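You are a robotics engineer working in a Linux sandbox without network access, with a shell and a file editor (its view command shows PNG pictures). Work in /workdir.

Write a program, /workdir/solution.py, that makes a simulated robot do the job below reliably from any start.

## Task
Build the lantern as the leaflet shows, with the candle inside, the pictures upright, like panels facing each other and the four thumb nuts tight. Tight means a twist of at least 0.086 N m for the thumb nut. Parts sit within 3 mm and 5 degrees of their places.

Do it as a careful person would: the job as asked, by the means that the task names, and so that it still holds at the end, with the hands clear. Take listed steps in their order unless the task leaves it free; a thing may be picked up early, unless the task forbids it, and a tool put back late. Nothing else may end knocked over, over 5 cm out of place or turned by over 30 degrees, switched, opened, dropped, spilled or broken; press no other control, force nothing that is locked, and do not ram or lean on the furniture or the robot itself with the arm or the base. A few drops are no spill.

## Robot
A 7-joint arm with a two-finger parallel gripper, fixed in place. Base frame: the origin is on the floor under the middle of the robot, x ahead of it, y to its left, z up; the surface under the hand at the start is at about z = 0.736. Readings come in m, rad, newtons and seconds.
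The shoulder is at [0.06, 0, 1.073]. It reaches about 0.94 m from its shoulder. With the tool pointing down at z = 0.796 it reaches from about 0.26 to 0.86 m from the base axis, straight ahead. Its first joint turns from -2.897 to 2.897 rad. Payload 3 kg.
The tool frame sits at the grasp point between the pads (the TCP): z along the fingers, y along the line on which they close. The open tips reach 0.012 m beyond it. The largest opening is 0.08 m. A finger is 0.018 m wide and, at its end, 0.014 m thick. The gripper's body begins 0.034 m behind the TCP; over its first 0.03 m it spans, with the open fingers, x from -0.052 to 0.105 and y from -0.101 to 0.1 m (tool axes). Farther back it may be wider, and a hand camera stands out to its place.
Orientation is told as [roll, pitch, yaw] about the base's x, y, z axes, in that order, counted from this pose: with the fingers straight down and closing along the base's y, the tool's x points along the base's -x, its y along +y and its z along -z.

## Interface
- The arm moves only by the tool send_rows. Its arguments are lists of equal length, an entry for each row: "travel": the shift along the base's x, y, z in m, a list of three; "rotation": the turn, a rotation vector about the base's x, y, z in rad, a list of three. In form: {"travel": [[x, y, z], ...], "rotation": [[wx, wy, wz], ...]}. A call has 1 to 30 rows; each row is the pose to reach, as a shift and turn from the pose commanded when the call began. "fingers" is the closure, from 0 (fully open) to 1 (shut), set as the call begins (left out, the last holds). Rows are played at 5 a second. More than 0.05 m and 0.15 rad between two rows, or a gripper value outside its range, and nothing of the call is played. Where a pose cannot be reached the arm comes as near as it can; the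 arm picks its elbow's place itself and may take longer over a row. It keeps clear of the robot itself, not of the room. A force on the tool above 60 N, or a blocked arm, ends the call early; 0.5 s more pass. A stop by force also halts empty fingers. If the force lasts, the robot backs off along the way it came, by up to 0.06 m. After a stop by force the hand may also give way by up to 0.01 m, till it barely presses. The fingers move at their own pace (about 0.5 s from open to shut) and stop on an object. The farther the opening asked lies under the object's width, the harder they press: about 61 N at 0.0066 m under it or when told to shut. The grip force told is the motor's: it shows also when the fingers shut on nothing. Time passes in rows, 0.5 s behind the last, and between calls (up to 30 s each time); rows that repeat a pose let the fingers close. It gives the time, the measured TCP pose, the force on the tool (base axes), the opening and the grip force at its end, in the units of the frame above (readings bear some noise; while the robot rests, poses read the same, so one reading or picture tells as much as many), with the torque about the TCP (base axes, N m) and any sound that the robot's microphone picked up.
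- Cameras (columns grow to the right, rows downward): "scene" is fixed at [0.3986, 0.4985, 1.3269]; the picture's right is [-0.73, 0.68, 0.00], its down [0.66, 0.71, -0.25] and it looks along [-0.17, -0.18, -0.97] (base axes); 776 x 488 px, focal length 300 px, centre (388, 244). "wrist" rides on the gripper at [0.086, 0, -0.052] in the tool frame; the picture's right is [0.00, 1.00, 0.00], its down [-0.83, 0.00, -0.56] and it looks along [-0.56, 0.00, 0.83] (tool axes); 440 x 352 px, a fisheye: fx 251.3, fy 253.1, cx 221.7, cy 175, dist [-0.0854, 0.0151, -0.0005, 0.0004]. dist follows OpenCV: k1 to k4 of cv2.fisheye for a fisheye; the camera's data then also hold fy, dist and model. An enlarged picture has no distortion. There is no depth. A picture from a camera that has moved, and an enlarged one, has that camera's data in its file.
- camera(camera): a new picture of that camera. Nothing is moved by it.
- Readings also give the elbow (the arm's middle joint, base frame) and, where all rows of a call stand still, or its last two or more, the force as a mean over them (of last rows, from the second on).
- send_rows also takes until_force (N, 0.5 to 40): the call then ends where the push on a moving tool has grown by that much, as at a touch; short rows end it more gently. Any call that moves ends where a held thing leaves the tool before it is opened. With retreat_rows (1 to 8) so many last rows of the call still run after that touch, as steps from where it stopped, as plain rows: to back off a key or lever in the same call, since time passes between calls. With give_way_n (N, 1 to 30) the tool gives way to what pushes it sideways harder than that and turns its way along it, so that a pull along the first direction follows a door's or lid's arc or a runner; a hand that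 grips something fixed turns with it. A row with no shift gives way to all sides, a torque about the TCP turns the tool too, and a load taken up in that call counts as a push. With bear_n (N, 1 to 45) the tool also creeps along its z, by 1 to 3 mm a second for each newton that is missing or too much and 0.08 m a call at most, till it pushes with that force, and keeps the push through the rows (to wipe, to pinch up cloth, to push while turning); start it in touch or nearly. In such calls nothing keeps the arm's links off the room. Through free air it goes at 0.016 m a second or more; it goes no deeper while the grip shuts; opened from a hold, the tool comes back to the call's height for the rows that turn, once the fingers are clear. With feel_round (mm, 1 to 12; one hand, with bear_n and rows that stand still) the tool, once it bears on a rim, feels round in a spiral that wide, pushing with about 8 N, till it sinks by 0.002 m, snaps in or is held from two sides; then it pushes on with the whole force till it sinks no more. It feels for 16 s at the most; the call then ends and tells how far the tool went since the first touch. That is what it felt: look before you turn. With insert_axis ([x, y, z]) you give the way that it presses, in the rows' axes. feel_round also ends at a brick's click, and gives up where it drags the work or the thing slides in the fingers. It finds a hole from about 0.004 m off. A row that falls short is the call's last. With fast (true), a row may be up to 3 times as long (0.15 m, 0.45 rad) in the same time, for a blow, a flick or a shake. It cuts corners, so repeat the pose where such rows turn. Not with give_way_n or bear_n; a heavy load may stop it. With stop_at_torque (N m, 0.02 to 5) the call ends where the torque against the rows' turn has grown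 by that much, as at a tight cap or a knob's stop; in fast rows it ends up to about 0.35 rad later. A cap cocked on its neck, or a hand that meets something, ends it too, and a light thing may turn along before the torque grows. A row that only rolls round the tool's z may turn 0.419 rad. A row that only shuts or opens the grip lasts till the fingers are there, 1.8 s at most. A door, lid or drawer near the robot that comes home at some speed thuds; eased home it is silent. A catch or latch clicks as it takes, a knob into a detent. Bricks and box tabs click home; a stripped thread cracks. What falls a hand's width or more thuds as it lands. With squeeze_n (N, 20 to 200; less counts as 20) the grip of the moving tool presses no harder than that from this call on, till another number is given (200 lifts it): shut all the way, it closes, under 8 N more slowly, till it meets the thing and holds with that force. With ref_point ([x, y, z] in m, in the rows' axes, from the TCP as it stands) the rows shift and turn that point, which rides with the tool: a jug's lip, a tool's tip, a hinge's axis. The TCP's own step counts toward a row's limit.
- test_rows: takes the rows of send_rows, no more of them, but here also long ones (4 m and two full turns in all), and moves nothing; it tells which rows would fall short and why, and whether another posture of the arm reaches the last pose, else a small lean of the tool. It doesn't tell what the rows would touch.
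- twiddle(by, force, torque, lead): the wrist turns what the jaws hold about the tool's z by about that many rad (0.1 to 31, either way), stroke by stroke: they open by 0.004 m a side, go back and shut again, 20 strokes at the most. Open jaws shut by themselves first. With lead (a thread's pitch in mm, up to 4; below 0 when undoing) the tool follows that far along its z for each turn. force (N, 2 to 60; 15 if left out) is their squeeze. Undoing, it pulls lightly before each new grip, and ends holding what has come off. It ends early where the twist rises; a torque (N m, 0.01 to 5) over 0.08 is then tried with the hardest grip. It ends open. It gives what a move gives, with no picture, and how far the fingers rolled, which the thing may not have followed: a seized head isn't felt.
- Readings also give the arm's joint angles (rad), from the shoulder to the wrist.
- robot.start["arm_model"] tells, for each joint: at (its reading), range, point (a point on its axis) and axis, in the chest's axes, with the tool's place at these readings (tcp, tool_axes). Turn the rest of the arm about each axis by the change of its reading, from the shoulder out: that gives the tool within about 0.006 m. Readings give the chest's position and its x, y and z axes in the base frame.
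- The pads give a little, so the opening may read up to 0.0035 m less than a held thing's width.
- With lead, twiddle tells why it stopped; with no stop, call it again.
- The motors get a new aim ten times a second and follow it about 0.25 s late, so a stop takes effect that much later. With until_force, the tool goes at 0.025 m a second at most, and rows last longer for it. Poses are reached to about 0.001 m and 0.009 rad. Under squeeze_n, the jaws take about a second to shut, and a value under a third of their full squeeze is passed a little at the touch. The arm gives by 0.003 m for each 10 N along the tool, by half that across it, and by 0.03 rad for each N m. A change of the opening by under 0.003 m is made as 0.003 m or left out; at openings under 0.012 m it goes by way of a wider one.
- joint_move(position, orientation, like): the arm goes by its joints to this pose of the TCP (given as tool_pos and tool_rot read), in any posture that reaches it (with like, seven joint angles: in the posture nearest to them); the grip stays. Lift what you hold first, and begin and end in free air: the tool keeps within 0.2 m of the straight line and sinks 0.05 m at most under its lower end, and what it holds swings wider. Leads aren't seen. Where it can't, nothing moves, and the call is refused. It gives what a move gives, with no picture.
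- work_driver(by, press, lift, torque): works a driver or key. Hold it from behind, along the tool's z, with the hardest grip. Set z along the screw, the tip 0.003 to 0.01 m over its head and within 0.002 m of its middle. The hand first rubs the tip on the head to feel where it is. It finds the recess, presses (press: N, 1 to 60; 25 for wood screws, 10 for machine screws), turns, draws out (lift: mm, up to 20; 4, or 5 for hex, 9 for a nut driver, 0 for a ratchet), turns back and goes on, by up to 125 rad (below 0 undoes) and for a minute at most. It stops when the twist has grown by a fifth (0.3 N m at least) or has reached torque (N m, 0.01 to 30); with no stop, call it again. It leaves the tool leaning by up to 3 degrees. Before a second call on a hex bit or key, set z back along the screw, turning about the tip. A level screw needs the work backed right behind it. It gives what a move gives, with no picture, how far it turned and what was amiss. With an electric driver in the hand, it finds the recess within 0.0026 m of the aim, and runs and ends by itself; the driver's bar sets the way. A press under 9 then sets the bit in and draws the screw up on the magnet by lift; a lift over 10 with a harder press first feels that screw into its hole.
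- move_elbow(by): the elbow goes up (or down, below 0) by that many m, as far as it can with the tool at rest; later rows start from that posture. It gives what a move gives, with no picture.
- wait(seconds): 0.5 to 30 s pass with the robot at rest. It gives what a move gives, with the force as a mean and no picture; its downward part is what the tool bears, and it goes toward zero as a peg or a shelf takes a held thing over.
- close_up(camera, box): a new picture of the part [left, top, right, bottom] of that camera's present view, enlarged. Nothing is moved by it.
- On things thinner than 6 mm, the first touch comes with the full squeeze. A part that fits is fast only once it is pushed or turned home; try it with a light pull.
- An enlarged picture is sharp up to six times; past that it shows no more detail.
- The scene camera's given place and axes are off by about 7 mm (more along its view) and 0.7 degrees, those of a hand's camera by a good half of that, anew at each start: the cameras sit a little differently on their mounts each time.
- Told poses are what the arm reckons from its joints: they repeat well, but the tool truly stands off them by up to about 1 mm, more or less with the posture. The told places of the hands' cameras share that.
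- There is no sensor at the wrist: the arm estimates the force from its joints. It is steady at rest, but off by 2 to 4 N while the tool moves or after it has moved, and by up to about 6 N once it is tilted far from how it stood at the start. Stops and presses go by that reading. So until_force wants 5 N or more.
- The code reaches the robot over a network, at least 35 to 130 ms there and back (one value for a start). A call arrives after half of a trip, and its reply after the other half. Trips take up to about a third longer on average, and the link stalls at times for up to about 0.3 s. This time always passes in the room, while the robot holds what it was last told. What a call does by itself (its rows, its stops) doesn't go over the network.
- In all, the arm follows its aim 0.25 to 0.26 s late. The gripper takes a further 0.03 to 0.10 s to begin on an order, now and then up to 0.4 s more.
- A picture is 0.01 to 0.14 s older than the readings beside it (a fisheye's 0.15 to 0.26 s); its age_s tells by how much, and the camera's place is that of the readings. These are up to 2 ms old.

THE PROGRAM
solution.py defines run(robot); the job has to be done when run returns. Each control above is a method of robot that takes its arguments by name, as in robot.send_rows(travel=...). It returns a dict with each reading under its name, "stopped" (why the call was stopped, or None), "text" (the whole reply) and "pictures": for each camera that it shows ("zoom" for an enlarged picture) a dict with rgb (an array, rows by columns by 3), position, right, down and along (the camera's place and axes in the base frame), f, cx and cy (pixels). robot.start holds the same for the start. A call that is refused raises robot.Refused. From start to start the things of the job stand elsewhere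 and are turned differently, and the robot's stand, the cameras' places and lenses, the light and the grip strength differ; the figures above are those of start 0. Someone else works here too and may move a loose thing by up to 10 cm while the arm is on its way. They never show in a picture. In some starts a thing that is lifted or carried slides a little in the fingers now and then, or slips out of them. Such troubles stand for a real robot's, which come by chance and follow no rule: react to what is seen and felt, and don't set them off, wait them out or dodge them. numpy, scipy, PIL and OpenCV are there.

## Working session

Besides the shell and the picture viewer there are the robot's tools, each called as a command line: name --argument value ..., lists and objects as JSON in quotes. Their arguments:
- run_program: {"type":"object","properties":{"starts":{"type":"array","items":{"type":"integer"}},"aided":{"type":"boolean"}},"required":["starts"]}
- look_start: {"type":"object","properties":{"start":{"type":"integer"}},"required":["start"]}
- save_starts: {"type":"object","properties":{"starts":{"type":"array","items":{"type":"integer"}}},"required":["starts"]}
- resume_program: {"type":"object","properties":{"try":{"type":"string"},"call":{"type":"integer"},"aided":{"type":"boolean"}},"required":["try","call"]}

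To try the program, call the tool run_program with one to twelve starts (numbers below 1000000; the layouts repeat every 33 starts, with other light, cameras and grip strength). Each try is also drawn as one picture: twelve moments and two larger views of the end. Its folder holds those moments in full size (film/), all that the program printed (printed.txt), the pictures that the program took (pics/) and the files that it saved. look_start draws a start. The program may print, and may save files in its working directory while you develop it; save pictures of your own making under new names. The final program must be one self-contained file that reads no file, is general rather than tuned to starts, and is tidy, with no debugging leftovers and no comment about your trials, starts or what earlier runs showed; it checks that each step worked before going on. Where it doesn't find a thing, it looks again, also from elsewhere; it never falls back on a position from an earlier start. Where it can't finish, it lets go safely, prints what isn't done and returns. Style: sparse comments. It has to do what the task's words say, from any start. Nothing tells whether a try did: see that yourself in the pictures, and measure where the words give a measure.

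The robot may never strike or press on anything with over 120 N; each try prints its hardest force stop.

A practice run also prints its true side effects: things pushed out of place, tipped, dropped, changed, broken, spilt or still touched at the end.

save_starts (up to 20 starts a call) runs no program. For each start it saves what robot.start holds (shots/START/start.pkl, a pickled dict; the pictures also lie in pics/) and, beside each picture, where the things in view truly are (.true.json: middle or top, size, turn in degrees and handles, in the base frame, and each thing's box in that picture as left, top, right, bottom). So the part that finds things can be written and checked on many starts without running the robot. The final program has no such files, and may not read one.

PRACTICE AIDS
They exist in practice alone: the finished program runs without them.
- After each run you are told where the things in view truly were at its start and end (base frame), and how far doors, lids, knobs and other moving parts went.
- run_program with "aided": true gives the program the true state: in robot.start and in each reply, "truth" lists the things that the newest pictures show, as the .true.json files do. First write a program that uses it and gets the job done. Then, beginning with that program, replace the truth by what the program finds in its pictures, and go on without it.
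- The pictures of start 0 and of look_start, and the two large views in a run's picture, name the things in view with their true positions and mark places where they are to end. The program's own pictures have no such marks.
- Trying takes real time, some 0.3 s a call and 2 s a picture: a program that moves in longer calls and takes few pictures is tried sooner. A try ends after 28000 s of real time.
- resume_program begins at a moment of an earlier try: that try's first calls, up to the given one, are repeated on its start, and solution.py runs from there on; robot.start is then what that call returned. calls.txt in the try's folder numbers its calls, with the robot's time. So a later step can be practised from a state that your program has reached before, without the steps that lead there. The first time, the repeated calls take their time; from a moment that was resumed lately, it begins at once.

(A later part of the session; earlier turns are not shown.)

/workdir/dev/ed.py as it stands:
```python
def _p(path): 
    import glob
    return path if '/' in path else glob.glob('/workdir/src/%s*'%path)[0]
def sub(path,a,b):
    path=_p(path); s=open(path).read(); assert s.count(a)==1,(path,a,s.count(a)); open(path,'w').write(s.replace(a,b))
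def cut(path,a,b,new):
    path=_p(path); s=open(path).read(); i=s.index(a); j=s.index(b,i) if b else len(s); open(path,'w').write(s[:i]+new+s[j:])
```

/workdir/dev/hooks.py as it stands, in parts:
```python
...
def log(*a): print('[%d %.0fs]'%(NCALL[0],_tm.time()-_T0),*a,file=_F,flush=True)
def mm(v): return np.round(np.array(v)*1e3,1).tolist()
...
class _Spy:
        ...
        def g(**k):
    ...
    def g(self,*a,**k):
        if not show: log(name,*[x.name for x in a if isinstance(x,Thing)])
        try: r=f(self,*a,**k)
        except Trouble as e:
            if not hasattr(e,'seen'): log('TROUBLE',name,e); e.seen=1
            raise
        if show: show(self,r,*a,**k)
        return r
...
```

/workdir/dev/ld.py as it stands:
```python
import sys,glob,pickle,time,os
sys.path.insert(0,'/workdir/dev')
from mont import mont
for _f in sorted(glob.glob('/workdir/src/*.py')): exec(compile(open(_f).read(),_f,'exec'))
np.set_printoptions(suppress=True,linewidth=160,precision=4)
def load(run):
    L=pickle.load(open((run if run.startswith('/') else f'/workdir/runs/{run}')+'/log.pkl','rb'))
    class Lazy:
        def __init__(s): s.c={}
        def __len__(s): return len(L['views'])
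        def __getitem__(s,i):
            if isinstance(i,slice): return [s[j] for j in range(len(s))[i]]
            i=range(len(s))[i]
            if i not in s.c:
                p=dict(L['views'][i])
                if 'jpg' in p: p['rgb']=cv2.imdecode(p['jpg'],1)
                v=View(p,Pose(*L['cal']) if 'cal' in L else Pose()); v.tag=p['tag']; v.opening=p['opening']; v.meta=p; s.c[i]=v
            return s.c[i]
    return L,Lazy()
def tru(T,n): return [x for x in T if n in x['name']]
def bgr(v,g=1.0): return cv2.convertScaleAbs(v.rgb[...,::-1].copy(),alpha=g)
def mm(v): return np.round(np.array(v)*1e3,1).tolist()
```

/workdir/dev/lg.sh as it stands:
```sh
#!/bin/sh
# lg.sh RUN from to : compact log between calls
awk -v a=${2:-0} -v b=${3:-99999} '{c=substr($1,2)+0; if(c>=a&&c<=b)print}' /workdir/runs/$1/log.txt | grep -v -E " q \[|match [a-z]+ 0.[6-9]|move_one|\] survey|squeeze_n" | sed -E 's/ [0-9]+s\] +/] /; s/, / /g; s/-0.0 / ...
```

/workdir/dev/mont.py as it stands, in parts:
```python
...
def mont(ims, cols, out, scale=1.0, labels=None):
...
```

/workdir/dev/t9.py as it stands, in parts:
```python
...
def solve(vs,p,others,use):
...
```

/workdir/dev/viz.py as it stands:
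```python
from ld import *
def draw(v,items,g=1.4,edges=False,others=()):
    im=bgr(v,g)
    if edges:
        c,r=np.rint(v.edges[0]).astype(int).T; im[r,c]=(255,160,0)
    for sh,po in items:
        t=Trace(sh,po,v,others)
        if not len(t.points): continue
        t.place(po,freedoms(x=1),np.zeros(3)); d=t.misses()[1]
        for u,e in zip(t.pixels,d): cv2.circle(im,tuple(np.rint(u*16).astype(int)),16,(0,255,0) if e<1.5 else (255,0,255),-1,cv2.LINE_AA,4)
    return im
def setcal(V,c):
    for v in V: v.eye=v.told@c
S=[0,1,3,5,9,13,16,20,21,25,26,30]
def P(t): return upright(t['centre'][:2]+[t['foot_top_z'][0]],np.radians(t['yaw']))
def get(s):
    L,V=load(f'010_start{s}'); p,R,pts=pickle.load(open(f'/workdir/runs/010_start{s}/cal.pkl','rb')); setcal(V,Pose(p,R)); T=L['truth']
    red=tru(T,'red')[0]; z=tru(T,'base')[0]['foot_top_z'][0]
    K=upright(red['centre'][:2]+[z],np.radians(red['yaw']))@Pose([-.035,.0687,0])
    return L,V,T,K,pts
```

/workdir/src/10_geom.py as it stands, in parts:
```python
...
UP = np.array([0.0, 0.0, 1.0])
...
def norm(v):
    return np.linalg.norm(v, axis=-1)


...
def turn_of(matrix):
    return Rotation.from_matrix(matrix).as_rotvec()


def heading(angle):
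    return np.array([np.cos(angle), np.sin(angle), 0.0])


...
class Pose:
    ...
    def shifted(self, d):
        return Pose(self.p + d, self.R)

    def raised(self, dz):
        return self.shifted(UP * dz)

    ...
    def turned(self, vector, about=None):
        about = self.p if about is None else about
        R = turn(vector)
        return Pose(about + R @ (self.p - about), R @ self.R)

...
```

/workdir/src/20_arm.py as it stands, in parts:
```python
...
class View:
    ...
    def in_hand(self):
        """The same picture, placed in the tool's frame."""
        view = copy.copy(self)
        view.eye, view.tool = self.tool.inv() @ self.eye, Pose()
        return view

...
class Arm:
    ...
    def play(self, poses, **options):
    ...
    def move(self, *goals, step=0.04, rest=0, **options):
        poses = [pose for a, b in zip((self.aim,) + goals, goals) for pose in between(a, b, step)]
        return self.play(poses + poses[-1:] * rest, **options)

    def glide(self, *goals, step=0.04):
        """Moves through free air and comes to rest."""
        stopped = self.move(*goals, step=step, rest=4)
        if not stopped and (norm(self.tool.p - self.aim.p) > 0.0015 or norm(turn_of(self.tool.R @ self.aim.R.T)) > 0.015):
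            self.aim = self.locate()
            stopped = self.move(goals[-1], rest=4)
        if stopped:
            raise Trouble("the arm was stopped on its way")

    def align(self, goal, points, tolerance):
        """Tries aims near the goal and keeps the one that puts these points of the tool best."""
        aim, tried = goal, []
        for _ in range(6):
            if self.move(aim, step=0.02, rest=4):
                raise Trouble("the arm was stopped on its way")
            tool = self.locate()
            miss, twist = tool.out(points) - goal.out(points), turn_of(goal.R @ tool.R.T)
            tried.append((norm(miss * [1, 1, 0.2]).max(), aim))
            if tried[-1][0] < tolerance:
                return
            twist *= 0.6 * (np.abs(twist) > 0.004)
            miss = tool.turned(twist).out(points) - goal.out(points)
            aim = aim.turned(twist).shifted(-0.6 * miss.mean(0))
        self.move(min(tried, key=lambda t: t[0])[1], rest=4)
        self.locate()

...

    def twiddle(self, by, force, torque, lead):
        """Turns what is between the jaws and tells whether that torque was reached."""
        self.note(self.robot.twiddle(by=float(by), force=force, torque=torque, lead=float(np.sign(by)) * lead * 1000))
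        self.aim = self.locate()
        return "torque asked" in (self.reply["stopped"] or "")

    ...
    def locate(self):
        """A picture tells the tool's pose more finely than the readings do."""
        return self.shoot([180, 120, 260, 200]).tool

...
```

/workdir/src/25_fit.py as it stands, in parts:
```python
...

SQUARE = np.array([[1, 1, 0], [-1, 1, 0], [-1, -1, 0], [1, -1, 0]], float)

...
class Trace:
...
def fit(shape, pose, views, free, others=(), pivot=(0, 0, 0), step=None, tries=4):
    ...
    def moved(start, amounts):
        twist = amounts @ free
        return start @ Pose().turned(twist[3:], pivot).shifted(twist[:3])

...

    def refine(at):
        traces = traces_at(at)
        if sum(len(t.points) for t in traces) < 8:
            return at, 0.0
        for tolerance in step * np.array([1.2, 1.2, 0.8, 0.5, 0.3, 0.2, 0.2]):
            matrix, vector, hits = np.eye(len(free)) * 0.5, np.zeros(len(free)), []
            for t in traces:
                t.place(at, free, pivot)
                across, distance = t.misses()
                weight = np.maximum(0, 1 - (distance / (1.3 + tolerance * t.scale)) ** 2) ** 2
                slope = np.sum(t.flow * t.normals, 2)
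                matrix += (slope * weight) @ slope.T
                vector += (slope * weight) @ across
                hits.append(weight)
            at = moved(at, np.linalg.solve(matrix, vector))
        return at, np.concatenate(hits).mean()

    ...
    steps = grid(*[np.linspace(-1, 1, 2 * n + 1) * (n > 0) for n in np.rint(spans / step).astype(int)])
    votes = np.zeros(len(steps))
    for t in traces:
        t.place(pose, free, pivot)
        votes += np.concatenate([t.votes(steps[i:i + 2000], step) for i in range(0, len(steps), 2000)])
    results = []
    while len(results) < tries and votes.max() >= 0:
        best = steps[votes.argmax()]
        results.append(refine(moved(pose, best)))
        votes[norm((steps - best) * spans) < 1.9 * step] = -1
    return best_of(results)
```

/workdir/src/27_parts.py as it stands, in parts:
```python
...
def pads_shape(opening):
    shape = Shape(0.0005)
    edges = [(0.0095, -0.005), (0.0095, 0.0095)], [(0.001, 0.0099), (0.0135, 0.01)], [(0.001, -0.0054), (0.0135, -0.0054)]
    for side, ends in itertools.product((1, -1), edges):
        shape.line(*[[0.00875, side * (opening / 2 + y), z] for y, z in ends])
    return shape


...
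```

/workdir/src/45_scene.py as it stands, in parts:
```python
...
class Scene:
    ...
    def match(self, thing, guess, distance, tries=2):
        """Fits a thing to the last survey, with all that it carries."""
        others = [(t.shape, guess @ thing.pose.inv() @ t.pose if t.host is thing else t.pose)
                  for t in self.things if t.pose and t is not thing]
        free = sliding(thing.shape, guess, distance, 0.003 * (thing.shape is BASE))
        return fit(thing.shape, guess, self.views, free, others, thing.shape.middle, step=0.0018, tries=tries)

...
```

run_program --starts '[5,26,21]' --aided true

```text
start 5: the program ran to its end; ended at 1567 s after 583 calls; force stops 0; side effects: none; picture: runs/028_start5/film.png
truly, at the start (base frame, m): lantern base middle [0.649, 0.301, 0.811], turned 37.0 degrees; battery candle middle [0.457, 0.279, 0.763], turned 60.0 degrees; lantern roof middle [0.273, 0.362, 0.753], turned -43.0 degrees; grooved post middle [0.342, 0.474, 0.801], turned -39.0 degrees; red lantern panel middle [0.421, 0.408, 0.798], turned -39.0 degrees; grooved post middle [0.37, 0.509, 0.801], turned -39.0 degrees; cream lantern panel middle [0.449, 0.444, 0.798], turned -39.0 degrees; grooved post middle [0.398, 0.544, 0.801], turned -39.0 degrees; red lantern panel middle [0.477, 0.479, 0.798], turned -39.0 degrees; grooved post middle [0.426, 0.58, 0.801], turned -39.0 degrees; cream lantern panel middle [0.505, 0.514, 0.798], turned -39.0 degrees; thumb nut middle [0.535, 0.178, 0.739], turned -65.0 degrees; thumb nut middle [0.362, 0.276, 0.739], turned -45.0 degrees; thumb nut middle [0.573, 0.408, 0.739], turned 85.0 degrees; thumb nut middle [0.474, 0.171, 0.739], turned -91.0 degrees; tasting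 cup middle [0.069, 0.497, 0.749], turned -38.0 degrees
truly, at the end (base frame, m): lantern base middle [0.651, 0.304, 0.811], turned 34.0 degrees; lantern roof middle [0.651, 0.304, 0.898], turned -56.0 degrees; grooved post middle [0.666, 0.376, 0.813], turned 33.0 degrees; cream lantern panel middle [0.623, 0.348, 0.814], turned -147.0 degrees; grooved post middle [0.637, 0.231, 0.813], turned 34.0 degrees; red lantern panel middle [0.609, 0.274, 0.814], turned -56.0 degrees; grooved post middle [0.579, 0.319, 0.813], turned 123.0 degrees; thumb nut middle [0.637, 0.232, 0.895], turned 87.0 degrees; thumb nut middle [0.666, 0.376, 0.895], turned 119.0 degrees; thumb nut middle [0.579, 0.318, 0.895], turned 82.0 degrees; thumb nut middle [0.723, 0.289, 0.895], turned 116.0 degrees; leaflet middle [0.692, 0.558, 0.863], turned -39.0 degrees; parts rack middle [0.436, 0.483, 0.747], turned -39.0 degrees; tea towel middle [0.789, 0.119, 0.75], its own corners [[0.844, 0.191, 0.733], [0.89, 0.106, 0.731], [0.868, 0.131, 0.765], [0.695, 0.106, 0.732]], 25% lying open

start 26: the program ran to its end; ended at 1697 s after 650 calls; force stops 0; side effects: none; picture: runs/028_start26/film.png
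truly, at the start (base frame, m): lantern base middle [0.599, 0.592, 0.811], turned -146.0 degrees; battery candle middle [0.44, 0.694, 0.763], turned 68.0 degrees; lantern roof middle [0.307, 0.46, 0.753], turned 105.0 degrees; grooved post middle [0.22, 0.576, 0.801], turned 12.0 degrees; red lantern panel middle [0.321, 0.595, 0.798], turned 12.0 degrees; grooved post middle [0.211, 0.62, 0.801], turned 12.0 degrees; cream lantern panel middle [0.312, 0.639, 0.798], turned 12.0 degrees; grooved post middle [0.202, 0.664, 0.801], turned 12.0 degrees; red lantern panel middle [0.303, 0.683, 0.798], turned 12.0 degrees; grooved post middle [0.193, 0.708, 0.801], turned 12.0 degrees; cream lantern panel middle [0.294, 0.727, 0.798], turned 12.0 degrees; thumb nut middle [0.463, 0.624, 0.739], turned 7.0 degrees; thumb nut middle [0.474, 0.38, 0.739], turned 111.0 degrees; thumb nut middle [0.428, 0.413, 0.739], turned 15.0 degrees; thumb nut middle [0.47, 0.518, 0.739], turned -57.0 degrees; small pitcher middle [0.148, 0.47, 0.758], turned 11.0 degrees
truly, at the end (base frame, m): lantern base middle [0.53, 0.52, 0.811], turned -138.0 degrees; lantern roof middle [0.531, 0.52, 0.898], turned 132.0 degrees; grooved post middle [0.535, 0.594, 0.813], turned 42.0 degrees; grooved post middle [0.457, 0.524, 0.813], turned 42.0 degrees; red lantern panel middle [0.492, 0.485, 0.814], turned 132.0 degrees; grooved post middle [0.526, 0.446, 0.813], turned 42.0 degrees; cream lantern panel middle [0.497, 0.559, 0.814], turned -138.0 degrees; thumb nut middle [0.535, 0.593, 0.895], turned 147.0 degrees; thumb nut middle [0.526, 0.447, 0.895], turned 93.0 degrees; thumb nut middle [0.457, 0.524, 0.895], turned 131.0 degrees; thumb nut middle [0.604, 0.516, 0.895], turned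 96.0 degrees

start 21: the program ran to its end; ended at 976 s after 576 calls; force stops 0; side effects: lantern panel is still touched; picture: runs/028_start21/film.png
truly, at the start (base frame, m): lantern base middle [0.574, -0.431, 0.812], turned -86.0 degrees; battery candle middle [0.438, -0.598, 0.764], turned 24.0 degrees; lantern roof middle [0.389, -0.272, 0.754], turned -80.0 degrees; grooved post middle [0.508, -0.187, 0.802], turned -78.0 degrees; red lantern panel middle [0.529, -0.288, 0.799], turned -78.0 degrees; grooved post middle [0.552, -0.177, 0.802], turned -78.0 degrees; cream lantern panel middle [0.573, -0.278, 0.799], turned -78.0 degrees; grooved post middle [0.596, -0.167, 0.802], turned -78.0 degrees; red lantern panel middle [0.617, -0.268, 0.799], turned -78.0 degrees; grooved post middle [0.64, -0.158, 0.802], turned -78.0 degrees; cream lantern panel middle [0.661, -0.259, 0.799], turned -78.0 degrees; thumb nut middle [0.319, -0.181, 0.74], turned 17.0 degrees; thumb nut middle [0.531, -0.583, 0.74], turned 166.0 degrees; thumb nut middle [0.588, -0.575, 0.74], turned 77.0 degrees; thumb nut middle [0.69, -0.543, 0.74], turned -79.0 degrees; parts rack middle [0.589, -0.238, 0.748], turned -78.0 degrees
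truly, at the end (base frame, m): lantern base middle [0.5, -0.451, 0.812], turned -105.0 degrees; battery candle middle [0.5, -0.452, 0.784], turned 9.0 degrees; lantern roof middle [0.389, -0.272, 0.754], turned -80.0 degrees; grooved post middle [0.537, -0.516, 0.814], turned -16.0 degrees; red lantern panel middle [0.55, -0.466, 0.815], turned 75.0 degrees; grooved post middle [0.436, -0.488, 0.814], turned -16.0 degrees; cream lantern panel middle [0.535, -0.361, 1.039], turned 13.0 degrees; grooved post middle [0.564, -0.415, 0.814], turned -16.0 degrees; red lantern panel middle [0.45, -0.439, 0.815], turned -105.0 degrees; grooved post middle [0.463, -0.387, 0.814], turned -15.0 degrees; cream lantern panel middle [0.661, -0.259, 0.799], turned -78.0 degrees; thumb nut middle [0.319, -0.181, 0.74], turned 17.0 degrees; thumb nut middle [0.699, -0.445, 0.74], turned -90.0 degrees; thumb nut middle [0.588, -0.575, 0.74], turned 77.0 degrees; thumb nut middle [0.69, -0.543, 0.74], turned -79.0 degrees; parts rack middle [0.591, -0.239, 0.748], turned -78.0 degrees
EXC Trouble('panels: there is no way to take a panel')
```

```bash
cd /workdir; cp -r src /tmp/src_028; grep -c . runs/028*/log.txt; grep -h TROUBLE runs/028*/log.txt; n=$(grep -m1 screw_on runs/028_start5/log.txt | sed -E 's/\[([0-9]+).*/\1/'); W=175 dev/lg.sh 028_start5 $n $((n+85)) | sed 's/the twist at the wrist//'
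```

```text
runs/028_start21/log.txt:380
runs/028_start26/log.txt:479
runs/028_start5/log.txt:437
[78 139s] TROUBLE take the candle is not where it was
[330 681s] TROUBLE install the base is not where it was
[429 1087s] TROUBLE install the panel does not go in
[492 1313s] TROUBLE install the base is not where it was
[549 1468s] TROUBLE install the panel sits askew in the fingers
[576 1520s] TROUBLE install there is no way to take a panel
[576 1520s] TROUBLE build panels: there is no way to take a panel
[437 1291s] TROUBLE set_down the nut slipped
[471 1358s] TROUBLE set_down the nut slipped
[565 1801s] TROUBLE set_down the arm was stopped on its way
[300] fit#68 install ROOF 0.75 [0 0.2 0] [0 0 1.2]
[300] screw_on
[300] plan nut None
[300] plan nut tilt 0.76/0.81 clear 0.014/0.002
[300] take nut
[304] fit#69 take NUT 0.76 [-0.5 -1.7 0] [0 0 1.8]
[307] LOWER False 0.3 [0.4 -1.3 2.8]
[311] fit#70 sense_grip NUT 0.88 [-0.1 -0.2 0.1] [0 0 0]
[311] fit#71 sense_grip NUT 0.93 [-0.1 -0.2 0.1] [-0.4 3.7 -0.4]
[311] fit#72 sense_grip NUT 0.90 [-0.1 0 0] [0 0 0]
[311] set_down
[314] fit#73 sense_grip NUT 0.87 [-0.2 0 0.2] [0 0 0]
[314] fit#74 sense_grip NUT 0.94 [0.2 0 -0.1] [-0.8 14.3 1.4]
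[314] fit#75 sense_grip NUT 0.84 [-0.5 0 0.3] [0 0 0]
[316] LOWER False 0.7 [-0.2 1.1 4.6]
[318] plan nut tilt 0.00/0.01 clear 0.002/0.008
[318] take nut
[322] fit#76 take NUT 0.68 [-0.4 -0.8 0] [0 0 0]
[325] LOWER False -0.3 [-1.3 0.1 2.7]
[330] fit#77 sense_grip NUT 0.77 [-0.3 -0.2 0.2] [0 0 0]
[330] fit#78 sense_grip NUT 0.84 [0 -0.2 0] [5.3 -15.9 1.0]
[330] fit#79 sense_grip NUT 0.80 [-0.1 0 0.1] [0 0 0]
[332] fit#80 measure_base ROOF 0.82 [0.1 0 -0.2] [0 0 1.3]
[333] fit#81 measure_stud STUD 0.90 [-0.2 -0.4 0] [0 0 0]
[335] ALIGNED tool-axes [[-0.1 0 -0.4]] [-4.5 6.9 3.9]
[336] LOWER False 1.4 [-0.4 -0.8 5.6]
[337] twiddle {'by': 6.0 'force': 20 'torque': 0.08 'lead': 1.0} stop:  F [-0.7 -1.5 0.8] T [0.19 0.08 0.06] w 0.0281 
[337] KEY fingers rolled 6.004
[338] tighten nut
[339] fit#82 centre_on NUT 0.76 [0 -1.0 1.1] [0 0 0]
[341] ALIGNED tool-axes [[0.2 0 0.4]] [1.6 -8.4 0.3]
[341] GAP 4.6
[342] twiddle {'by': 24.0 'force': 20 'torque': 0.08 'lead': 1.0} stop:  F [-0.7 0.2 0.9] T [-0.07 -0.04 -0.01] w 0.0279 
[342] KEY fingers rolled 17.279
[344] fit#83 centre_on NUT 0.82 [0.1 -1.2 -1.5] [0 0 0]
[346] ALIGNED tool-axes [[-0.1 -0.1 -0.4]] [-2.7 -2.1 -0.3]
[346] GAP 2.0
[347] twiddle {'by': 17.643 'force': 20 'torque': 0.08 'lead': 1.0} stop:  rose to the torque asked for F [-0.4 -0.2 1.1] T [0.14 0.11 -0.07] w 0.0278 
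[347] KEY fingers rolled 14.504
[349] fit#84 centre_on NUT 0.73 [0.9 -2.0 -3.9] [0 0 0]
[355] ALIGNED tool-axes [[0.3 -0.2 0.3]] [2.6 3.9 0.2]
[355] GAP -0.4
[356] twiddle {'by': 0.2 'force': 60 'torque': 0.17 'lead': 1.0} stop:  rose to the torque asked for F [-0.2 -1.2 0.7] T [0.15 -0.06 0.3] w 0.0263 
[356] KEY fingers rolled 0.017
[358] fit#85 measure_base ROOF 0.80 [0.8 -2.3 -0.3] [0 0 -13.6]
[359] screw_on
[359] plan nut None
[359] plan nut None
[359] plan nut tilt 0.76/0.81 clear 0.019/0.002
[359] take nut
[362] fit#86 take NUT 0.80 [-0.3 -1.2 0] [0 0 -15.1]
[365] LOWER False -0.3 [0.9 -0.2 2.0]
[369] fit#87 sense_grip NUT 0.87 [-0.7 0.3 -0.2] [0 0 0]
[369] fit#88 sense_grip NUT 0.94 [-0.7 0.3 -0.3] [2.4 7.8 -2.7]
[369] fit#89 sense_grip NUT 0.90 [0 0 0] [0 0 0]
[369] set_down
[372] fit#90 sense_grip NUT 0.48 [-2.5 -0.1 1.6] [0 0 0]
[372] fit#91 sense_grip NUT 0.95 [-0.4 0 0.1] [4.3 45.6 -5.3]
[372] fit#92 sense_grip NUT 0.91 [-0.2 0 0.1] [0 0 0]
[374] LOWER False 1.1 [1.9 -2.0 5.6]
[376] plan nut tilt 0.00/0.01 clear 0.002/0.008
[376] take nut
[380] fit#93 take NUT 0.61 [0.5 -0.6 0] [0 0 0]
[383] LOWER False -0.2 [-0.2 -1.7 2.9]
```

View /workdir/runs/028_start5/film.png

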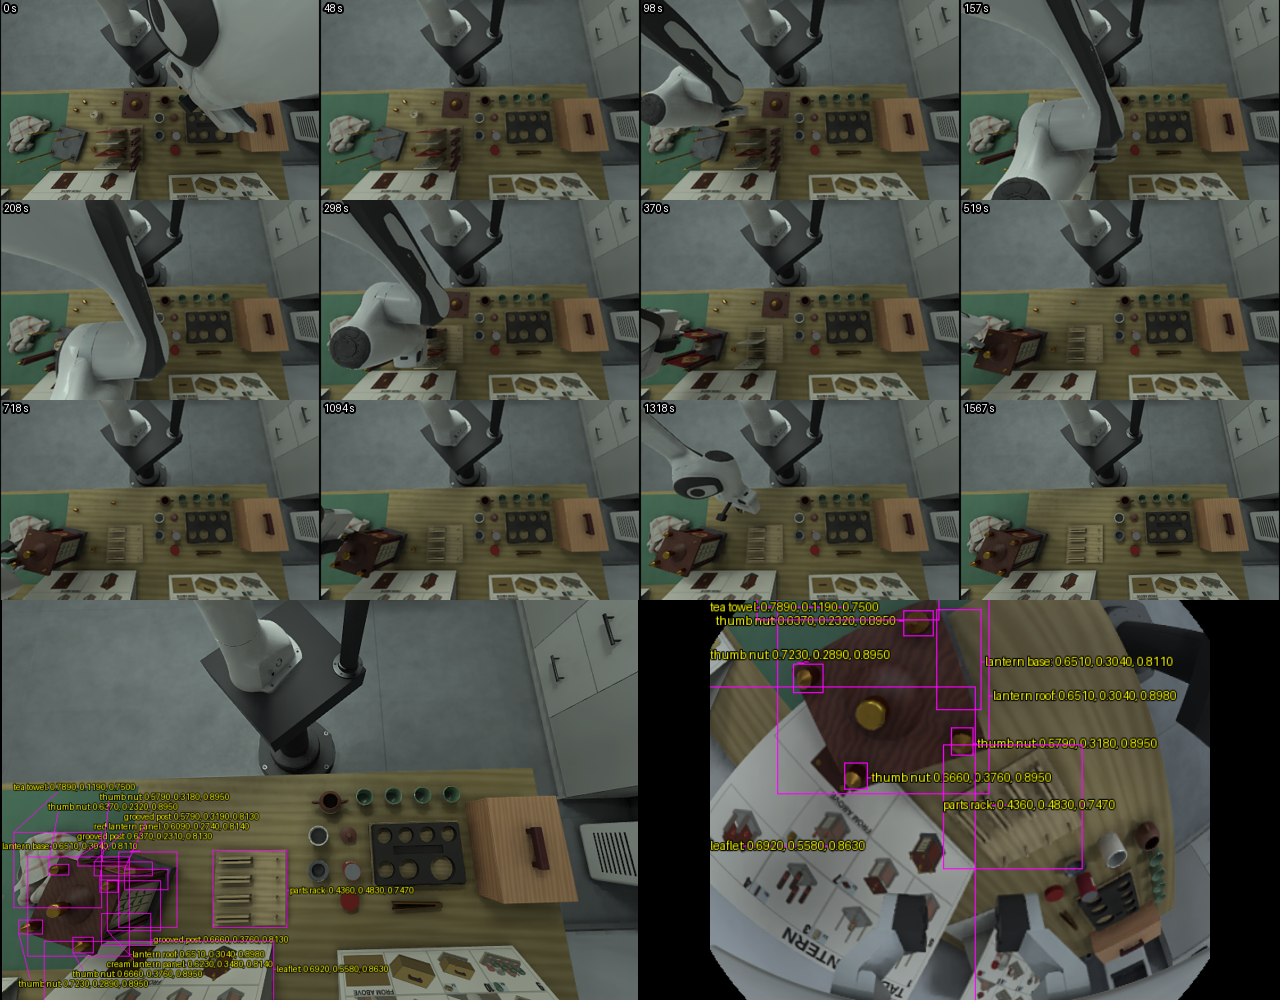

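```bash
cd /workdir; sed -i 's/|squeeze_n"/|squeeze_n|KEY fingers"/; s/| cut -c1/| sed -E "s\/ T \\[[^]]*\\]\/\/; s\/the twist at the wrist\/\/; s\/.insert_axis.: \\[0 0 -1\\]\/\/" | awk '"'"'\/sense_grip\/{n++; if(n%3==2)next}1'"'"' | cut -c1/' dev/lg.sh; dev/lg.sh 028_start21 70 110 | head -20; dev/lg.sh 028_start21 275 375; grep -h "'torque': 0.1" runs/028*/log.txt | cut -c1-130 | sed 's/the twist at the wrist//'
```

```text
[70] fit#12 sense_grip BASE 0.88 [0.1 -0.1 0.8] [-6.3 -1.9 1.3]
[70] fit#14 sense_grip BASE 0.87 [0.1 0 -0] [0.4 0.4 0.8]
[72] LOWER False -0.1 [-0.6 -2.3 -12.3]
[75] fit#15 measure_base BASE 0.89 [1.0 -0.2 -0.3] [-1.0 3.8 0.5]
[75] install
[75] plan candle tilt 0.00/0.00 clear 0.022/0.014
[75] take candle
[78] fit#16 take CANDLE 0.06 [-7.3 -5.6 0] [0 0 0]
[78] TROUBLE take the candle is not where it was
[78] recover
[79] look_again
[95] move_elbow {'by': 0.2} stop:  F [0.7 -1.0 -0.6] w 0.052 
[95] KEY out of reach approached as far as the arm can row 1
[107] match candle 0.10 [-4.6 3.2 0]
[107] find
[107] sight candle tilt 0 dz 0.000 [0.66 0.33 0.19 0.48 0.13]
[107] install
[107] plan candle tilt 0.00/0.00 clear 0.034/0.014
[107] take candle
[110] fit#17 take CANDLE 0.94 [1.5 0.6 0] [0 0 0]
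[276] fit#59 measure_base BASE 0.80 [-0.1 0.7 -0.2] [-2.3 -0.6 0.5]
[277] fit#60 measure_grooves POST 0.98 [0 -0.5 0] [0 0 -4.7]
[278] fit#61 measure_grooves POST 0.91 [-0.1 0.3 -0] [0 0 -6.3]
[280] ALIGNED tool-axes [[-0.1 0.1 0.9] [-0.1 0.1 1.0]] [-0.2 -0.1 0.1]
[281] LOWER False 1.4 [2.3 0.2 1.5]
[284] fit#62 install PANEL 0.90 [0.3 -0.7 0] [0 0 1.0]
[284] install
[284] plan panel tilt 0.03/0.00 clear 0.034/0.022
[284] take panel
[287] fit#63 take PANEL 0.94 [0.6 0.6 0] [3.8 -25.3 -2.8]
[292] LOWER False -0.3 [1.6 -1.0 2.6]
[296] fit#64 sense_grip PANEL 0.82 [2.3 -0.1 -1.7] [-4.0 23.8 -2.3]
[296] fit#66 sense_grip PANEL 0.82 [-0.4 0 -0.1] [-4.0 4.7 -2.3]
[298] fit#67 measure_base BASE 0.79 [-0.3 -0.4 0.3] [-0.3 0.2 1.2]
[299] fit#68 measure_grooves POST 0.96 [0.2 -0.3 0] [0 0 6.8]
[300] fit#69 measure_grooves POST 0.87 [0.2 0 0] [0 0 -0.8]
[314] ALIGNED tool-axes [[-1.1 0.2 -0.2] [-1.1 0.3 0]] [-0.5 -2.5 1.7]
[315] LOWER True 122.2 [0 0 2.2]
[316] send_rows {'bear_n': 8 'feel_round': 3 } stop:  F [0 -2.1 8.6] w 0.003 
[316] KEY the tool went since the first touch [-0.0007 0.0001 -0.0029]
[317] FELT [[-2.2 1.3 6.9] [-2.2 -0.6 8.9]]
[318] LOWER True 119.2 [-0.3 -0.6 2.6]
[319] send_rows {'bear_n': 8 'feel_round': 3 } stop:  F [1.8 -0.4 -0.1] w 0.003 
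[319] KEY the tool went since the first touch [0.0013 -0.0024 -0.0812]
[320] FELT [[10 -2.3 92.1] [9.4 -7.0 84.7]]
[321] LOWER False 3.1 [-0.5 -0.2 6.2]
[322] send_rows {'bear_n': 8 'feel_round': 3 } stop:  F [-0.9 -1.1 8.1] w 0.003 
[322] KEY the tool went since the first touch [0.0027 0.0006 -0.0005]
[323] FELT [[8.0 -1.8 127.5] [7.4 -5.9 120]]
[328] fit#70 sense_grip PANEL 0.78 [2.1 -0.1 -0.8] [-0.1 -15.4 -2.9]
[328] fit#72 sense_grip PANEL 0.88 [1.4 -0.2 -2.0] [-3.0 -8.2 0.6]
[330] fit#73 measure_base BASE 0.35 [6.0 5.3 -3.1] [-1.9 -3.0 -57.6]
[330] TROUBLE install the base is not where it was
[330] recover
[331] look_again panel
[357] match base 0.51 [5.1 5.8 0.6]
[357] install
[357] plan panel tilt 0.02/0.09 clear 0.034/0.014
[357] take panel
[359] fit#74 sense_grip PANEL 0.87 [0.4 0 -0.9] [0 -4.5 -0.8]
[359] fit#76 sense_grip PANEL 0.88 [0.2 0 -0.2] [0.1 -0.9 -0.6]
[361] fit#77 measure_base BASE 0.75 [0.2 -0.4 -0.3] [1.4 0 -2.5]
[362] fit#78 measure_grooves POST 0.96 [0.5 0.3 -0] [0 0 25.8]
[363] fit#79 measure_grooves POST 0.92 [-0.3 -0.4 0] [0 0 57.6]
[369] ALIGNED tool-axes [[0.1 0.3 0.2] [0.1 -0.1 0.3]] [-1.4 -1.2 -4.6]
[370] LOWER True 9.0 [-3.2 0.5 2.0]
[371] send_rows {'bear_n': 8 'feel_round': 3 } stop:  F [-0.7 -0.7 9.8] w 0.003 
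[371] KEY the tool went since the first touch [-0.0016 -0.0011 -0.0009]
[372] FELT [[-9.2 -1.8 118.1] [-9.3 -1.6 118.7]]
[368 938s]     twiddle {'by': 0.2, 'force': 60, 'torque': 0.17, 'lead': 1.0} stop:  rose to the torque asked
[420 1264s]     twiddle {'by': 0.2, 'force': 60, 'torque': 0.17, 'lead': 1.0} stop:  rose to the torque aske
[551 1784s]     twiddle {'by': 0.2, 'force': 60, 'torque': 0.17, 'lead': 1.0} stop:  rose to the torque aske
[646 2180s]     twiddle {'by': 0.2, 'force': 60, 'torque': 0.17, 'lead': 1.0} stop:  rose to the torque aske
[356 976s]     twiddle {'by': 0.2, 'force': 60, 'torque': 0.17, 'lead': 1.0} stop:  rose to the torque asked
[426 1378s]     twiddle {'by': 0.2, 'force': 60, 'torque': 0.17, 'lead': 1.0} stop:  rose to the torque aske
[498 1792s]     twiddle {'by': 0.2, 'force': 60, 'torque': 0.17, 'lead': 1.0} stop:  rose to the torque aske
[579 2241s]     twiddle {'by': 0.2, 'force': 60, 'torque': 0.17, 'lead': 1.0} stop:  rose to the torque aske
```

```bash
cd /workdir; dev/lg.sh 028_start26 420 440;  W=330 dev/lg.sh 028_start26 553 567; grep " q " runs/028_start26/log.txt | tail -5
```

```text
[420] twiddle {'by': 0.2 'force': 60 'torque': 0.17 'lead': 1.0} stop:  rose to the torque asked for F [-2.3 -0.5 2.1] w 0.0275 
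[422] fit#124 measure_base ROOF 0.73 [3.8 -2.1 -0.2] [0 0 13.4]
[423] screw_on
[423] plan nut None
[423] plan nut tilt 0.00/1.57 clear 0.002/0.002
[423] take nut
[427] fit#125 take NUT 0.78 [0 0 0] [0 0 16.0]
[430] LOWER False -0.6 [0.1 -0.5 1.8]
[434] fit#126 sense_grip NUT 0.79 [0.5 0.1 -0.4] [0 0 0]
[434] fit#128 sense_grip NUT 0.81 [-0.1 0 0.1] [0 0 0]
[434] set_down
[437] fit#129 sense_grip NUT 0.23 [-1.9 0 1.1] [0 0 0]
[437] fit#131 sense_grip NUT 0.26 [-7.6 -0.6 3.8] [0 0 0]
[437] TROUBLE set_down the nut slipped
[437] recover
[438] look_again nut
[553] fit#153 measure_base ROOF 0.83 [-3.2 -0.5 0.4] [0 0 11.5]
[554] screw_on
[554] plan nut None
[554] plan nut tilt 0.38/0.38 clear 0.014/0.028
[554] take nut
[557] fit#154 take NUT 0.82 [0.5 0.6 0] [0 0 17.6]
[560] LOWER False 0.7 [-0.6 -0.1 1.1]
[564] fit#155 sense_grip NUT 0.84 [-0.9 1.6 0.7] [0 0 0]
[564] fit#157 sense_grip NUT 0.92 [0 0 0] [0 0 0]
[564] set_down
[565] send_rows {} stop: stopped in row 10: the held thing left the tool; the commanded pose is now the measured one F [-2.2 -1.7 0.9] w 0 
[565] TROUBLE set_down the arm was stopped on its way
[565] recover
[567] look_again
[457 1333s]     q [0.035, 0.833, 1.262, 1.318, -0.887, 1.534, -1.435]
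[577 1814s]     q [0.517, 0.813, 1.096, 1.206, -0.674, 1.445, -0.815]
[578 1817s]     q [0.59, 1.021, 1.234, 0.929, -0.96, 1.557, -2.985]
[582 1820s]     q [0.449, 0.995, 1.178, 0.923, -0.949, 1.559, -2.536]
[586 1823s]     q [0.073, 0.745, 1.136, 1.333, -0.773, 1.471, -1.478]
```

```bash
cd /workdir/dev; cat > sf.py <<'E'
"""sf.py RUN ids... [RUN ids...]: draws logged fits (vN = plain view N, sN = start pose of fit N, eN with edges) into v/a.png"""
from viz import *
ims=[];lab=[]
for a in sys.argv[1:]:
    if 'start' in a: L,V=load(a); continue
    if a[0]=='v': ims.append(bgr(V[int(a[1:])],1.4)); lab.append(a+' c%d'%V[int(a[1:])].meta['call']); continue
    f=L['fits'][int(a.strip('se'))]
    for n in f['views']:
        v=V[n].in_hand() if f['hand'] else V[n]
        ims.append(draw(v,[(globals()[f['shape']] if f['shape'] else pads_shape(.016),Pose(*f['start' if 's' in a else 'pose']))],float(os.environ.get('G',1.4)),'e' in a,others=[(globals()[s],Pose(p,R)) for s,p,R in f['others']])); lab.append('#%s v%d %.2f'%(a,n,f['share']))
mont(ims,min(int(os.environ.get('C',4)),len(ims)),'/workdir/v/a.png',float(os.environ.get('Z',1 if len(ims)<=4 else .9)),lab)
E
C=3 Z=1.3 G=1.1 timeout 100 python3 sf.py 028_start21 63 66 e66 72 028_start26 s129 e131
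```

```text
(no output)
```

View /workdir/v/a.png

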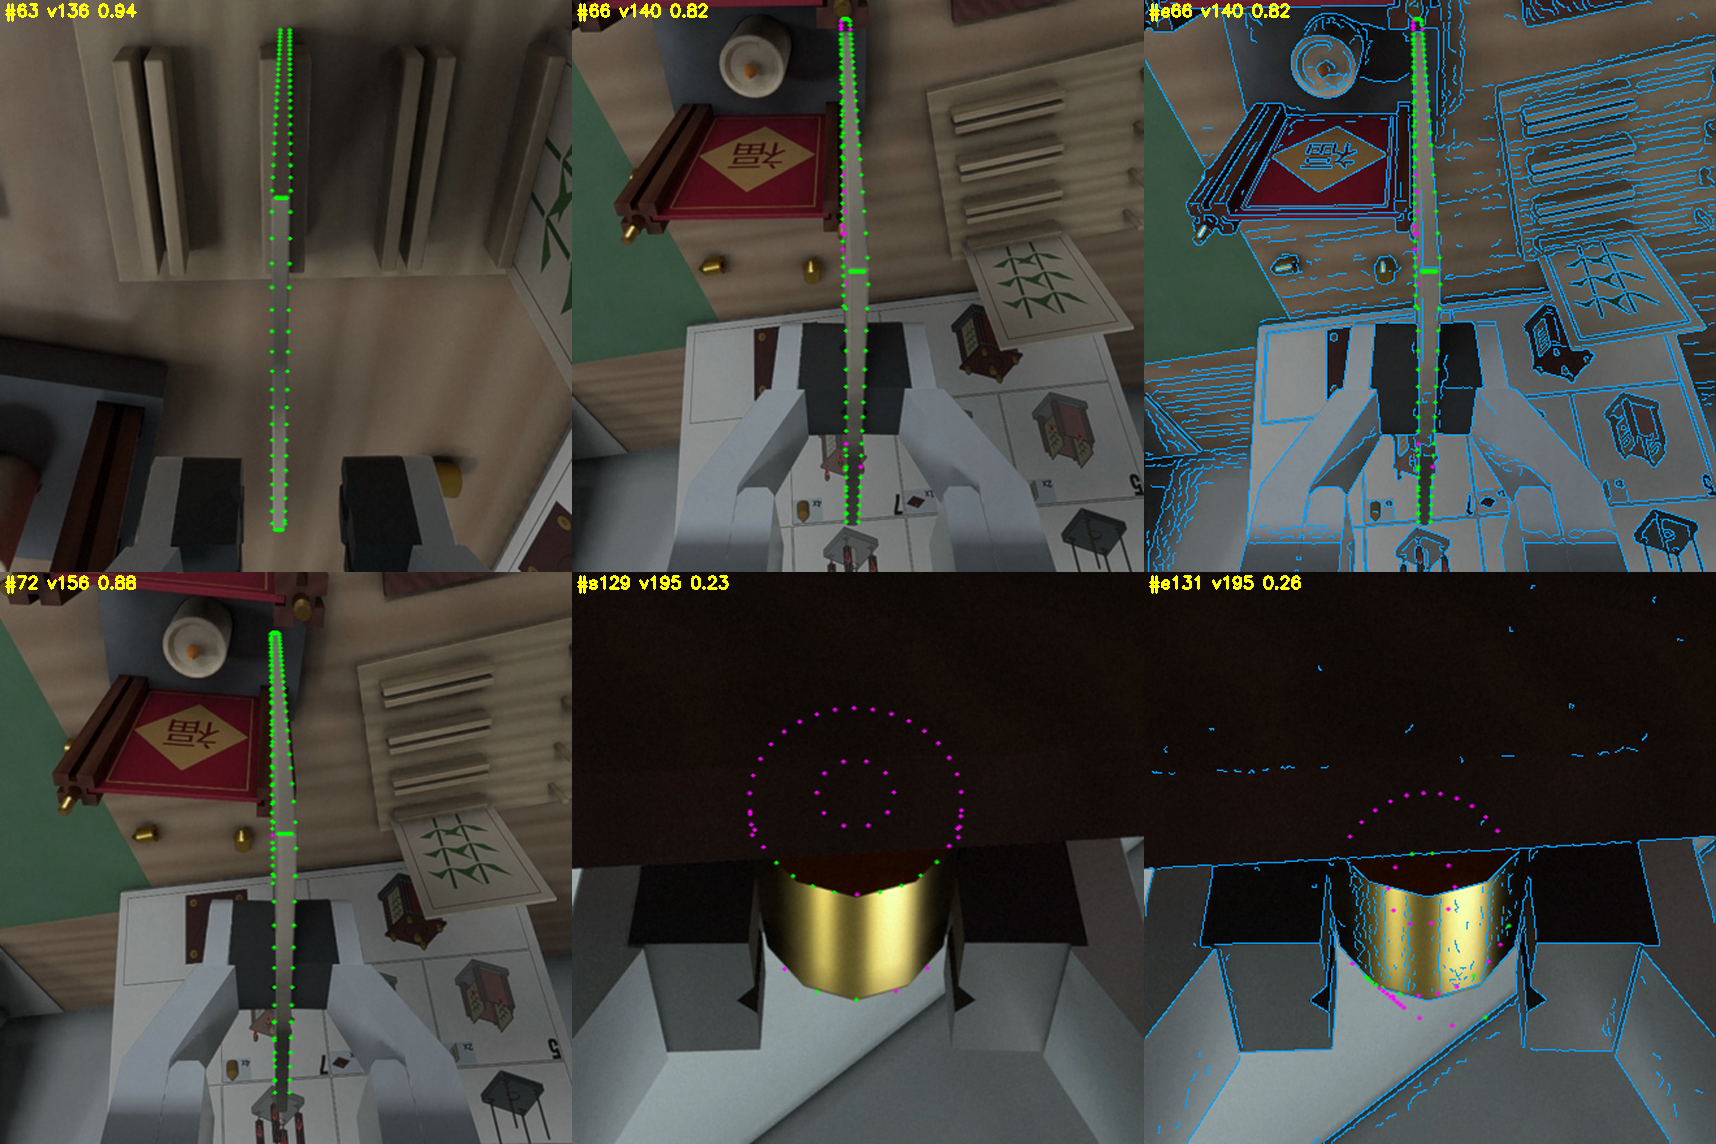

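```bash
cd /workdir; python3 - <<'E'
import re,glob,numpy as np
for f in sorted(glob.glob('runs/028_*/log.txt')):
    out=[];prev=0;cur=''
    for l in open(f):
        m=re.match(r'\[(\d+)',l)
        if not m: continue
        c=int(m[1])
        k=re.search(r'sense_grip (\w+)',l)
        if k: cur=k[1][:3]
        if 'centre_on' in l: cur=''
        if 'ALIGNED' in l and cur:
            a=np.array(eval(l[l.index('[['):l.index(']]')+2])); out.append('%s %.1f(%d)'%(cur,np.hypot(a[:,0],a[:,1]).max(),(c-prev)//2))
        if 'LOWER True' in l: out.append('HIT'+l.split('True')[1].split()[0])
        if 'FELT' in l: out.append('feel')
        prev=c
    print(f,' '.join(out[:40]))
E
grep -h "take PANEL\|sense_grip PANEL" runs/028_start{5,26}/log.txt | awk 'NR%4==1||NR%4==2' | sed -E 's/ [0-9]+s\] +/] /; s/, / /g'
```

```text
runs/028_start21/log.txt CAN 0.9(7) POS 0.2(7) POS 0.4(3) POS 0.4(1) HIT133.5 feel POS 0.4(5) PAN 0.3(1) PAN 0.1(1) PAN 1.1(7) HIT122.2 feel HIT119.2 feel feel PAN 0.3(3) HIT9.0 feel PAN 0.2(1) HIT9.1 feel PAN 0.9(7) HIT10.8 feel PAN 0.2(1) HIT12.0 feel PAN 1.1(7) HIT129.4 feel HIT126.0 feel HIT10.8 feel PAN 1.3(7) HIT122.6 feel
runs/028_start26/log.txt CAN 0.2(1) POS 0.4(1) POS 0.1(1) POS 0.2(1) POS 0.3(3) PAN 0.1(3) PAN 0.3(1) PAN 0.5(7) PAN 0.4(2) HIT119.2 feel ROO 0.4(1) NUT 0.4(1) NUT 0.1(1) HIT1.4 HIT16.9 NUT 0.2(1) HIT1.6 NUT 0.3(2) HIT1.9
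runs/028_start5/log.txt CAN 0.4(1) POS 0.4(1) POS 1.1(7) HIT133.2 feel POS 0.2(6) POS 0.2(2) PAN 0.2(1) PAN 0.8(7) PAN 0.4(7) PAN 0.4(7) ROO 0.3(1) NUT 0.1(1) NUT 0.5(7) NUT 0.3(1) HIT5.1 feel NUT 0.2(0)
[164] fit#31 take PANEL 0.96 [0.4 -1.4 0.0] [-9.0 -7.8 -0.6]
[172] fit#32 sense_grip PANEL 0.90 [-1.3 -0.2 1.2] [-4.1 -7.7 0.0]
[186] fit#39 take PANEL 0.96 [0.8 -1.2 0.0] [-8.7 -11.3 0.1]
[193] fit#40 sense_grip PANEL 0.87 [-1.0 0.3 0.4] [-3.5 -11.6 -1.2]
[218] fit#47 take PANEL 0.92 [-1.0 -0.4 -0.0] [8.2 9.6 0.5]
[226] fit#48 sense_grip PANEL 0.98 [0.9 -0.1 -0.6] [-2.8 1.4 1.0]
[251] fit#55 take PANEL 0.95 [0.3 -1.4 0.0] [-3.1 -9.1 -1.7]
[259] fit#56 sense_grip PANEL 0.98 [-0.5 -0.3 0.5] [-4.4 -10.7 -3.2]
[192] fit#53 take PANEL 0.98 [-0.5 -0.3 -0.1] [0.1 0.4 -0.7]
[200] fit#54 sense_grip PANEL 0.85 [1.1 -0.4 -1.2] [-3.4 -8.5 4.1]
[218] fit#61 take PANEL 0.97 [-0.1 -0.5 -0.0] [1.4 -6.0 -3.3]
[226] fit#62 sense_grip PANEL 0.97 [0.4 -0.5 -0.2] [-2.6 0.8 5.5]
[240] fit#69 take PANEL 0.95 [0.0 -0.8 0.0] [1.4 1.0 -4.6]
[248] fit#70 sense_grip PANEL 0.97 [2.2 -0.2 -2.4] [-3.4 -6.9 4.9]
[274] fit#77 take PANEL 0.92 [-0.2 -0.6 -0.0] [12.4 -1.3 -8.9]
[281] fit#78 sense_grip PANEL 0.93 [1.3 -0.3 0.0] [0.4 32.3 -2.7]
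```

```bash
cd /workdir/dev; cat > t20.py <<'E'
from viz import *
for r,a,b in (('028_start21',301,314),('028_start21',118,134),('028_start5',90,112)):
    L,V=load(r); T=[(m['call'],V[i].tool) for i,m in enumerate(L['views']) if a<=m['call']<=b and m['box']==[180,120,260,200]]; g=T[-1][1]
    for c,t in T: print(c,mm(t.p-g.p),mm(turn_of(t.R@g.R.T)),'tip',mm((t.out([0,0,.111])-g.out([0,0,.111]))@g.R))
    print(np.degrees(L['scene']['facing']))
E
timeout 100 python3 t20.py; sed -n '301,314p' ../runs/028_start21/calls.txt | cut -c1-200
```

```text
302 [-1.1, -0.3, -0.8] [3.1, 8.5, 0.8] tip [2.1, -0.0, 0.7]
304 [-0.3, -0.7, -0.8] [2.9, 13.0, 0.6] tip [1.7, -0.5, 0.8]
306 [-0.1, -0.0, 0.1] [0.7, 3.8, 0.3] tip [0.5, 0.0, -0.1]
308 [-0.5, -0.2, -0.2] [1.0, -1.4, 0.1] tip [0.4, -0.2, 0.2]
310 [-0.5, -0.2, -0.2] [0.9, -2.4, 0.2] tip [0.2, -0.2, 0.2]
312 [-0.4, -0.2, -0.1] [0.8, -3.0, 0.2] tip [0.1, -0.2, 0.1]
314 [0.0, 0.0, 0.0] [0.0, 0.0, 0.0] tip [0.0, 0.0, 0.0]
-77.15680187833837
121 [0.7, -1.1, -0.2] [-0.0, 0.0, 0.0] tip [-0.7, -1.1, 0.2]
123 [0.2, -0.3, -0.3] [0.0, -0.1, 0.2] tip [-0.2, -0.3, 0.3]
125 [0.4, -0.4, 0.5] [-0.1, 0.2, -0.2] tip [-0.4, -0.4, -0.5]
127 [1.3, 0.2, 0.6] [-0.0, -0.1, -0.1] tip [-1.3, 0.2, -0.6]
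129 [1.7, -0.7, 0.1] [-0.1, -0.2, -0.2] tip [-1.8, -0.7, -0.1]
131 [-0.0, -0.0, -0.0] [0.0, 0.1, -0.0] tip [0.0, -0.0, 0.0]
133 [0.0, 0.0, 0.0] [0.0, 0.0, 0.0] tip [0.0, 0.0, 0.0]
-77.15680187833837
90 [1.2, -1.2, 94.3] [4.4, 11.4, -0.9] tip [1.2, 0.2, -94.3]
92 [1.3, -1.2, 94.4] [4.5, 11.3, -0.9] tip [1.2, 0.1, -94.4]
94 [1.5, -1.7, 94.8] [5.1, -0.6, -1.0] tip [2.5, -0.9, -94.8]
96 [0.8, -1.8, 95.1] [4.3, 11.6, -1.4] tip [1.4, 0.8, -95.1]
98 [0.8, -1.8, 95.1] [4.3, 11.7, -1.4] tip [1.4, 0.9, -95.1]
100 [1.1, -2.2, 94.7] [5.2, -0.7, -1.3] tip [2.6, -0.4, -94.7]
102 [1.1, -2.2, 94.7] [5.2, -0.7, -1.3] tip [2.6, -0.4, -94.7]
105 [0.0, 0.0, 0.0] [0.0, 0.0, 0.0] tip [0.0, 0.0, 0.0]
-38.2126647444916
301 494.4 s send_rows
302 494.5 s close_up
303 496.1 s send_rows
304 496.2 s close_up
305 497.9 s send_rows
306 498.2 s close_up
307 499.8 s send_rows
308 499.9 s close_up
309 501.5 s send_rows
310 501.6 s close_up
311 503.2 s send_rows
312 503.3 s close_up
313 504.9 s send_rows
314 505.0 s close_up
```

```bash
cd /workdir/dev; python3 - <<'E'
from ed import *
cut('20',"    def align(","    def twiddle",'''    def align(self, goal, point=(0, 0, 0), tolerance=0.0008):
        """Tries aims near the goal and keeps the one that puts this point of the tool best."""
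        tried = []
        self.glide(goal, step=0.02)
        twist = turn_of(goal.R @ self.locate().R.T)
        if norm(twist) > 0.0075:
            self.glide(self.aim.turned(0.8 * twist), rest=8)
            self.locate()
        for gain in (1, 0.6, 0.6, 0.6, None):
            miss = self.tool.out(point) - goal.out(point)
            tried.append((norm(miss * [1, 1, 0.2]), self.aim))
            if tried[-1][0] < tolerance:
                return
            self.glide(self.aim.shifted(-gain * miss) if gain else min(tried, key=lambda t: t[0])[1])
            self.locate()

    def lower(self, z, force=9):
        """Goes straight down to about that height and tells how far it was held back."""
        drop = round(self.tool.p[2] - z, 3)
        start, z = self.aim, self.tool.p[2] - drop
        touched = self.move(start.raised(-drop), step=0.02, rest=3, until_force=force)
        short = self.locate().p[2] - z
        if touched or short > 0.0009:
            self.move(start.raised(round(short, 3) - drop), rest=2)
            self.locate()
        return short

    def wiggle(self, radius):
        """Rubs the held part round in a spiral while it presses lightly."""
        start = self.aim
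        spiral = [start.shifted(radius * t ** 0.5 * heading(5 * np.pi * t) - 0.0013 * UP) for t in np.linspace(0, 1, 21)]
        self.play(spiral + spiral[:1] * 3)
        self.locate()

''')
sub('20','''    def glide(self, *goals, step=0.04):
        """Moves through free air and comes to rest."""
        stopped = self.move(*goals, step=step, rest=4)
        if not stopped and (norm(self.tool.p - self.aim.p) > 0.0015 or norm(turn_of(self.tool.R @ self.aim.R.T)) > 0.015):''','''    def glide(self, *goals, step=0.04, rest=4):
        """Moves through free air and comes to rest."""
        stopped = self.move(*goals, step=step, rest=rest)
        if not stopped and (norm(self.tool.p - self.aim.p) > 0.0025 or norm(turn_of(self.tool.R @ self.aim.R.T)) > 0.025):''')
sub('25',"    def refine(at):\n","    def refine(amounts):\n        at = moved(pose, amounts)\n")
sub('25',"np.eye(len(free)) * 0.5, np.zeros(len(free)), []","np.eye(len(free)) * STIFFNESS, -STIFFNESS * amounts, []")
sub('25',"            at = moved(at, np.linalg.solve(matrix, vector))\n","            change = np.linalg.solve(matrix, vector)\n            at, amounts = moved(at, change), amounts + change\n")
sub('25',"refine(moved(pose, best))","refine(best)")
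sub('25',"SQUARE = np","STIFFNESS = 8\nSQUARE = np")
E
sed -n '/def take(self/,/def plan_standing/p' ../src/50_hand.py | head -5 >/dev/null
```

```text
(no output)
```

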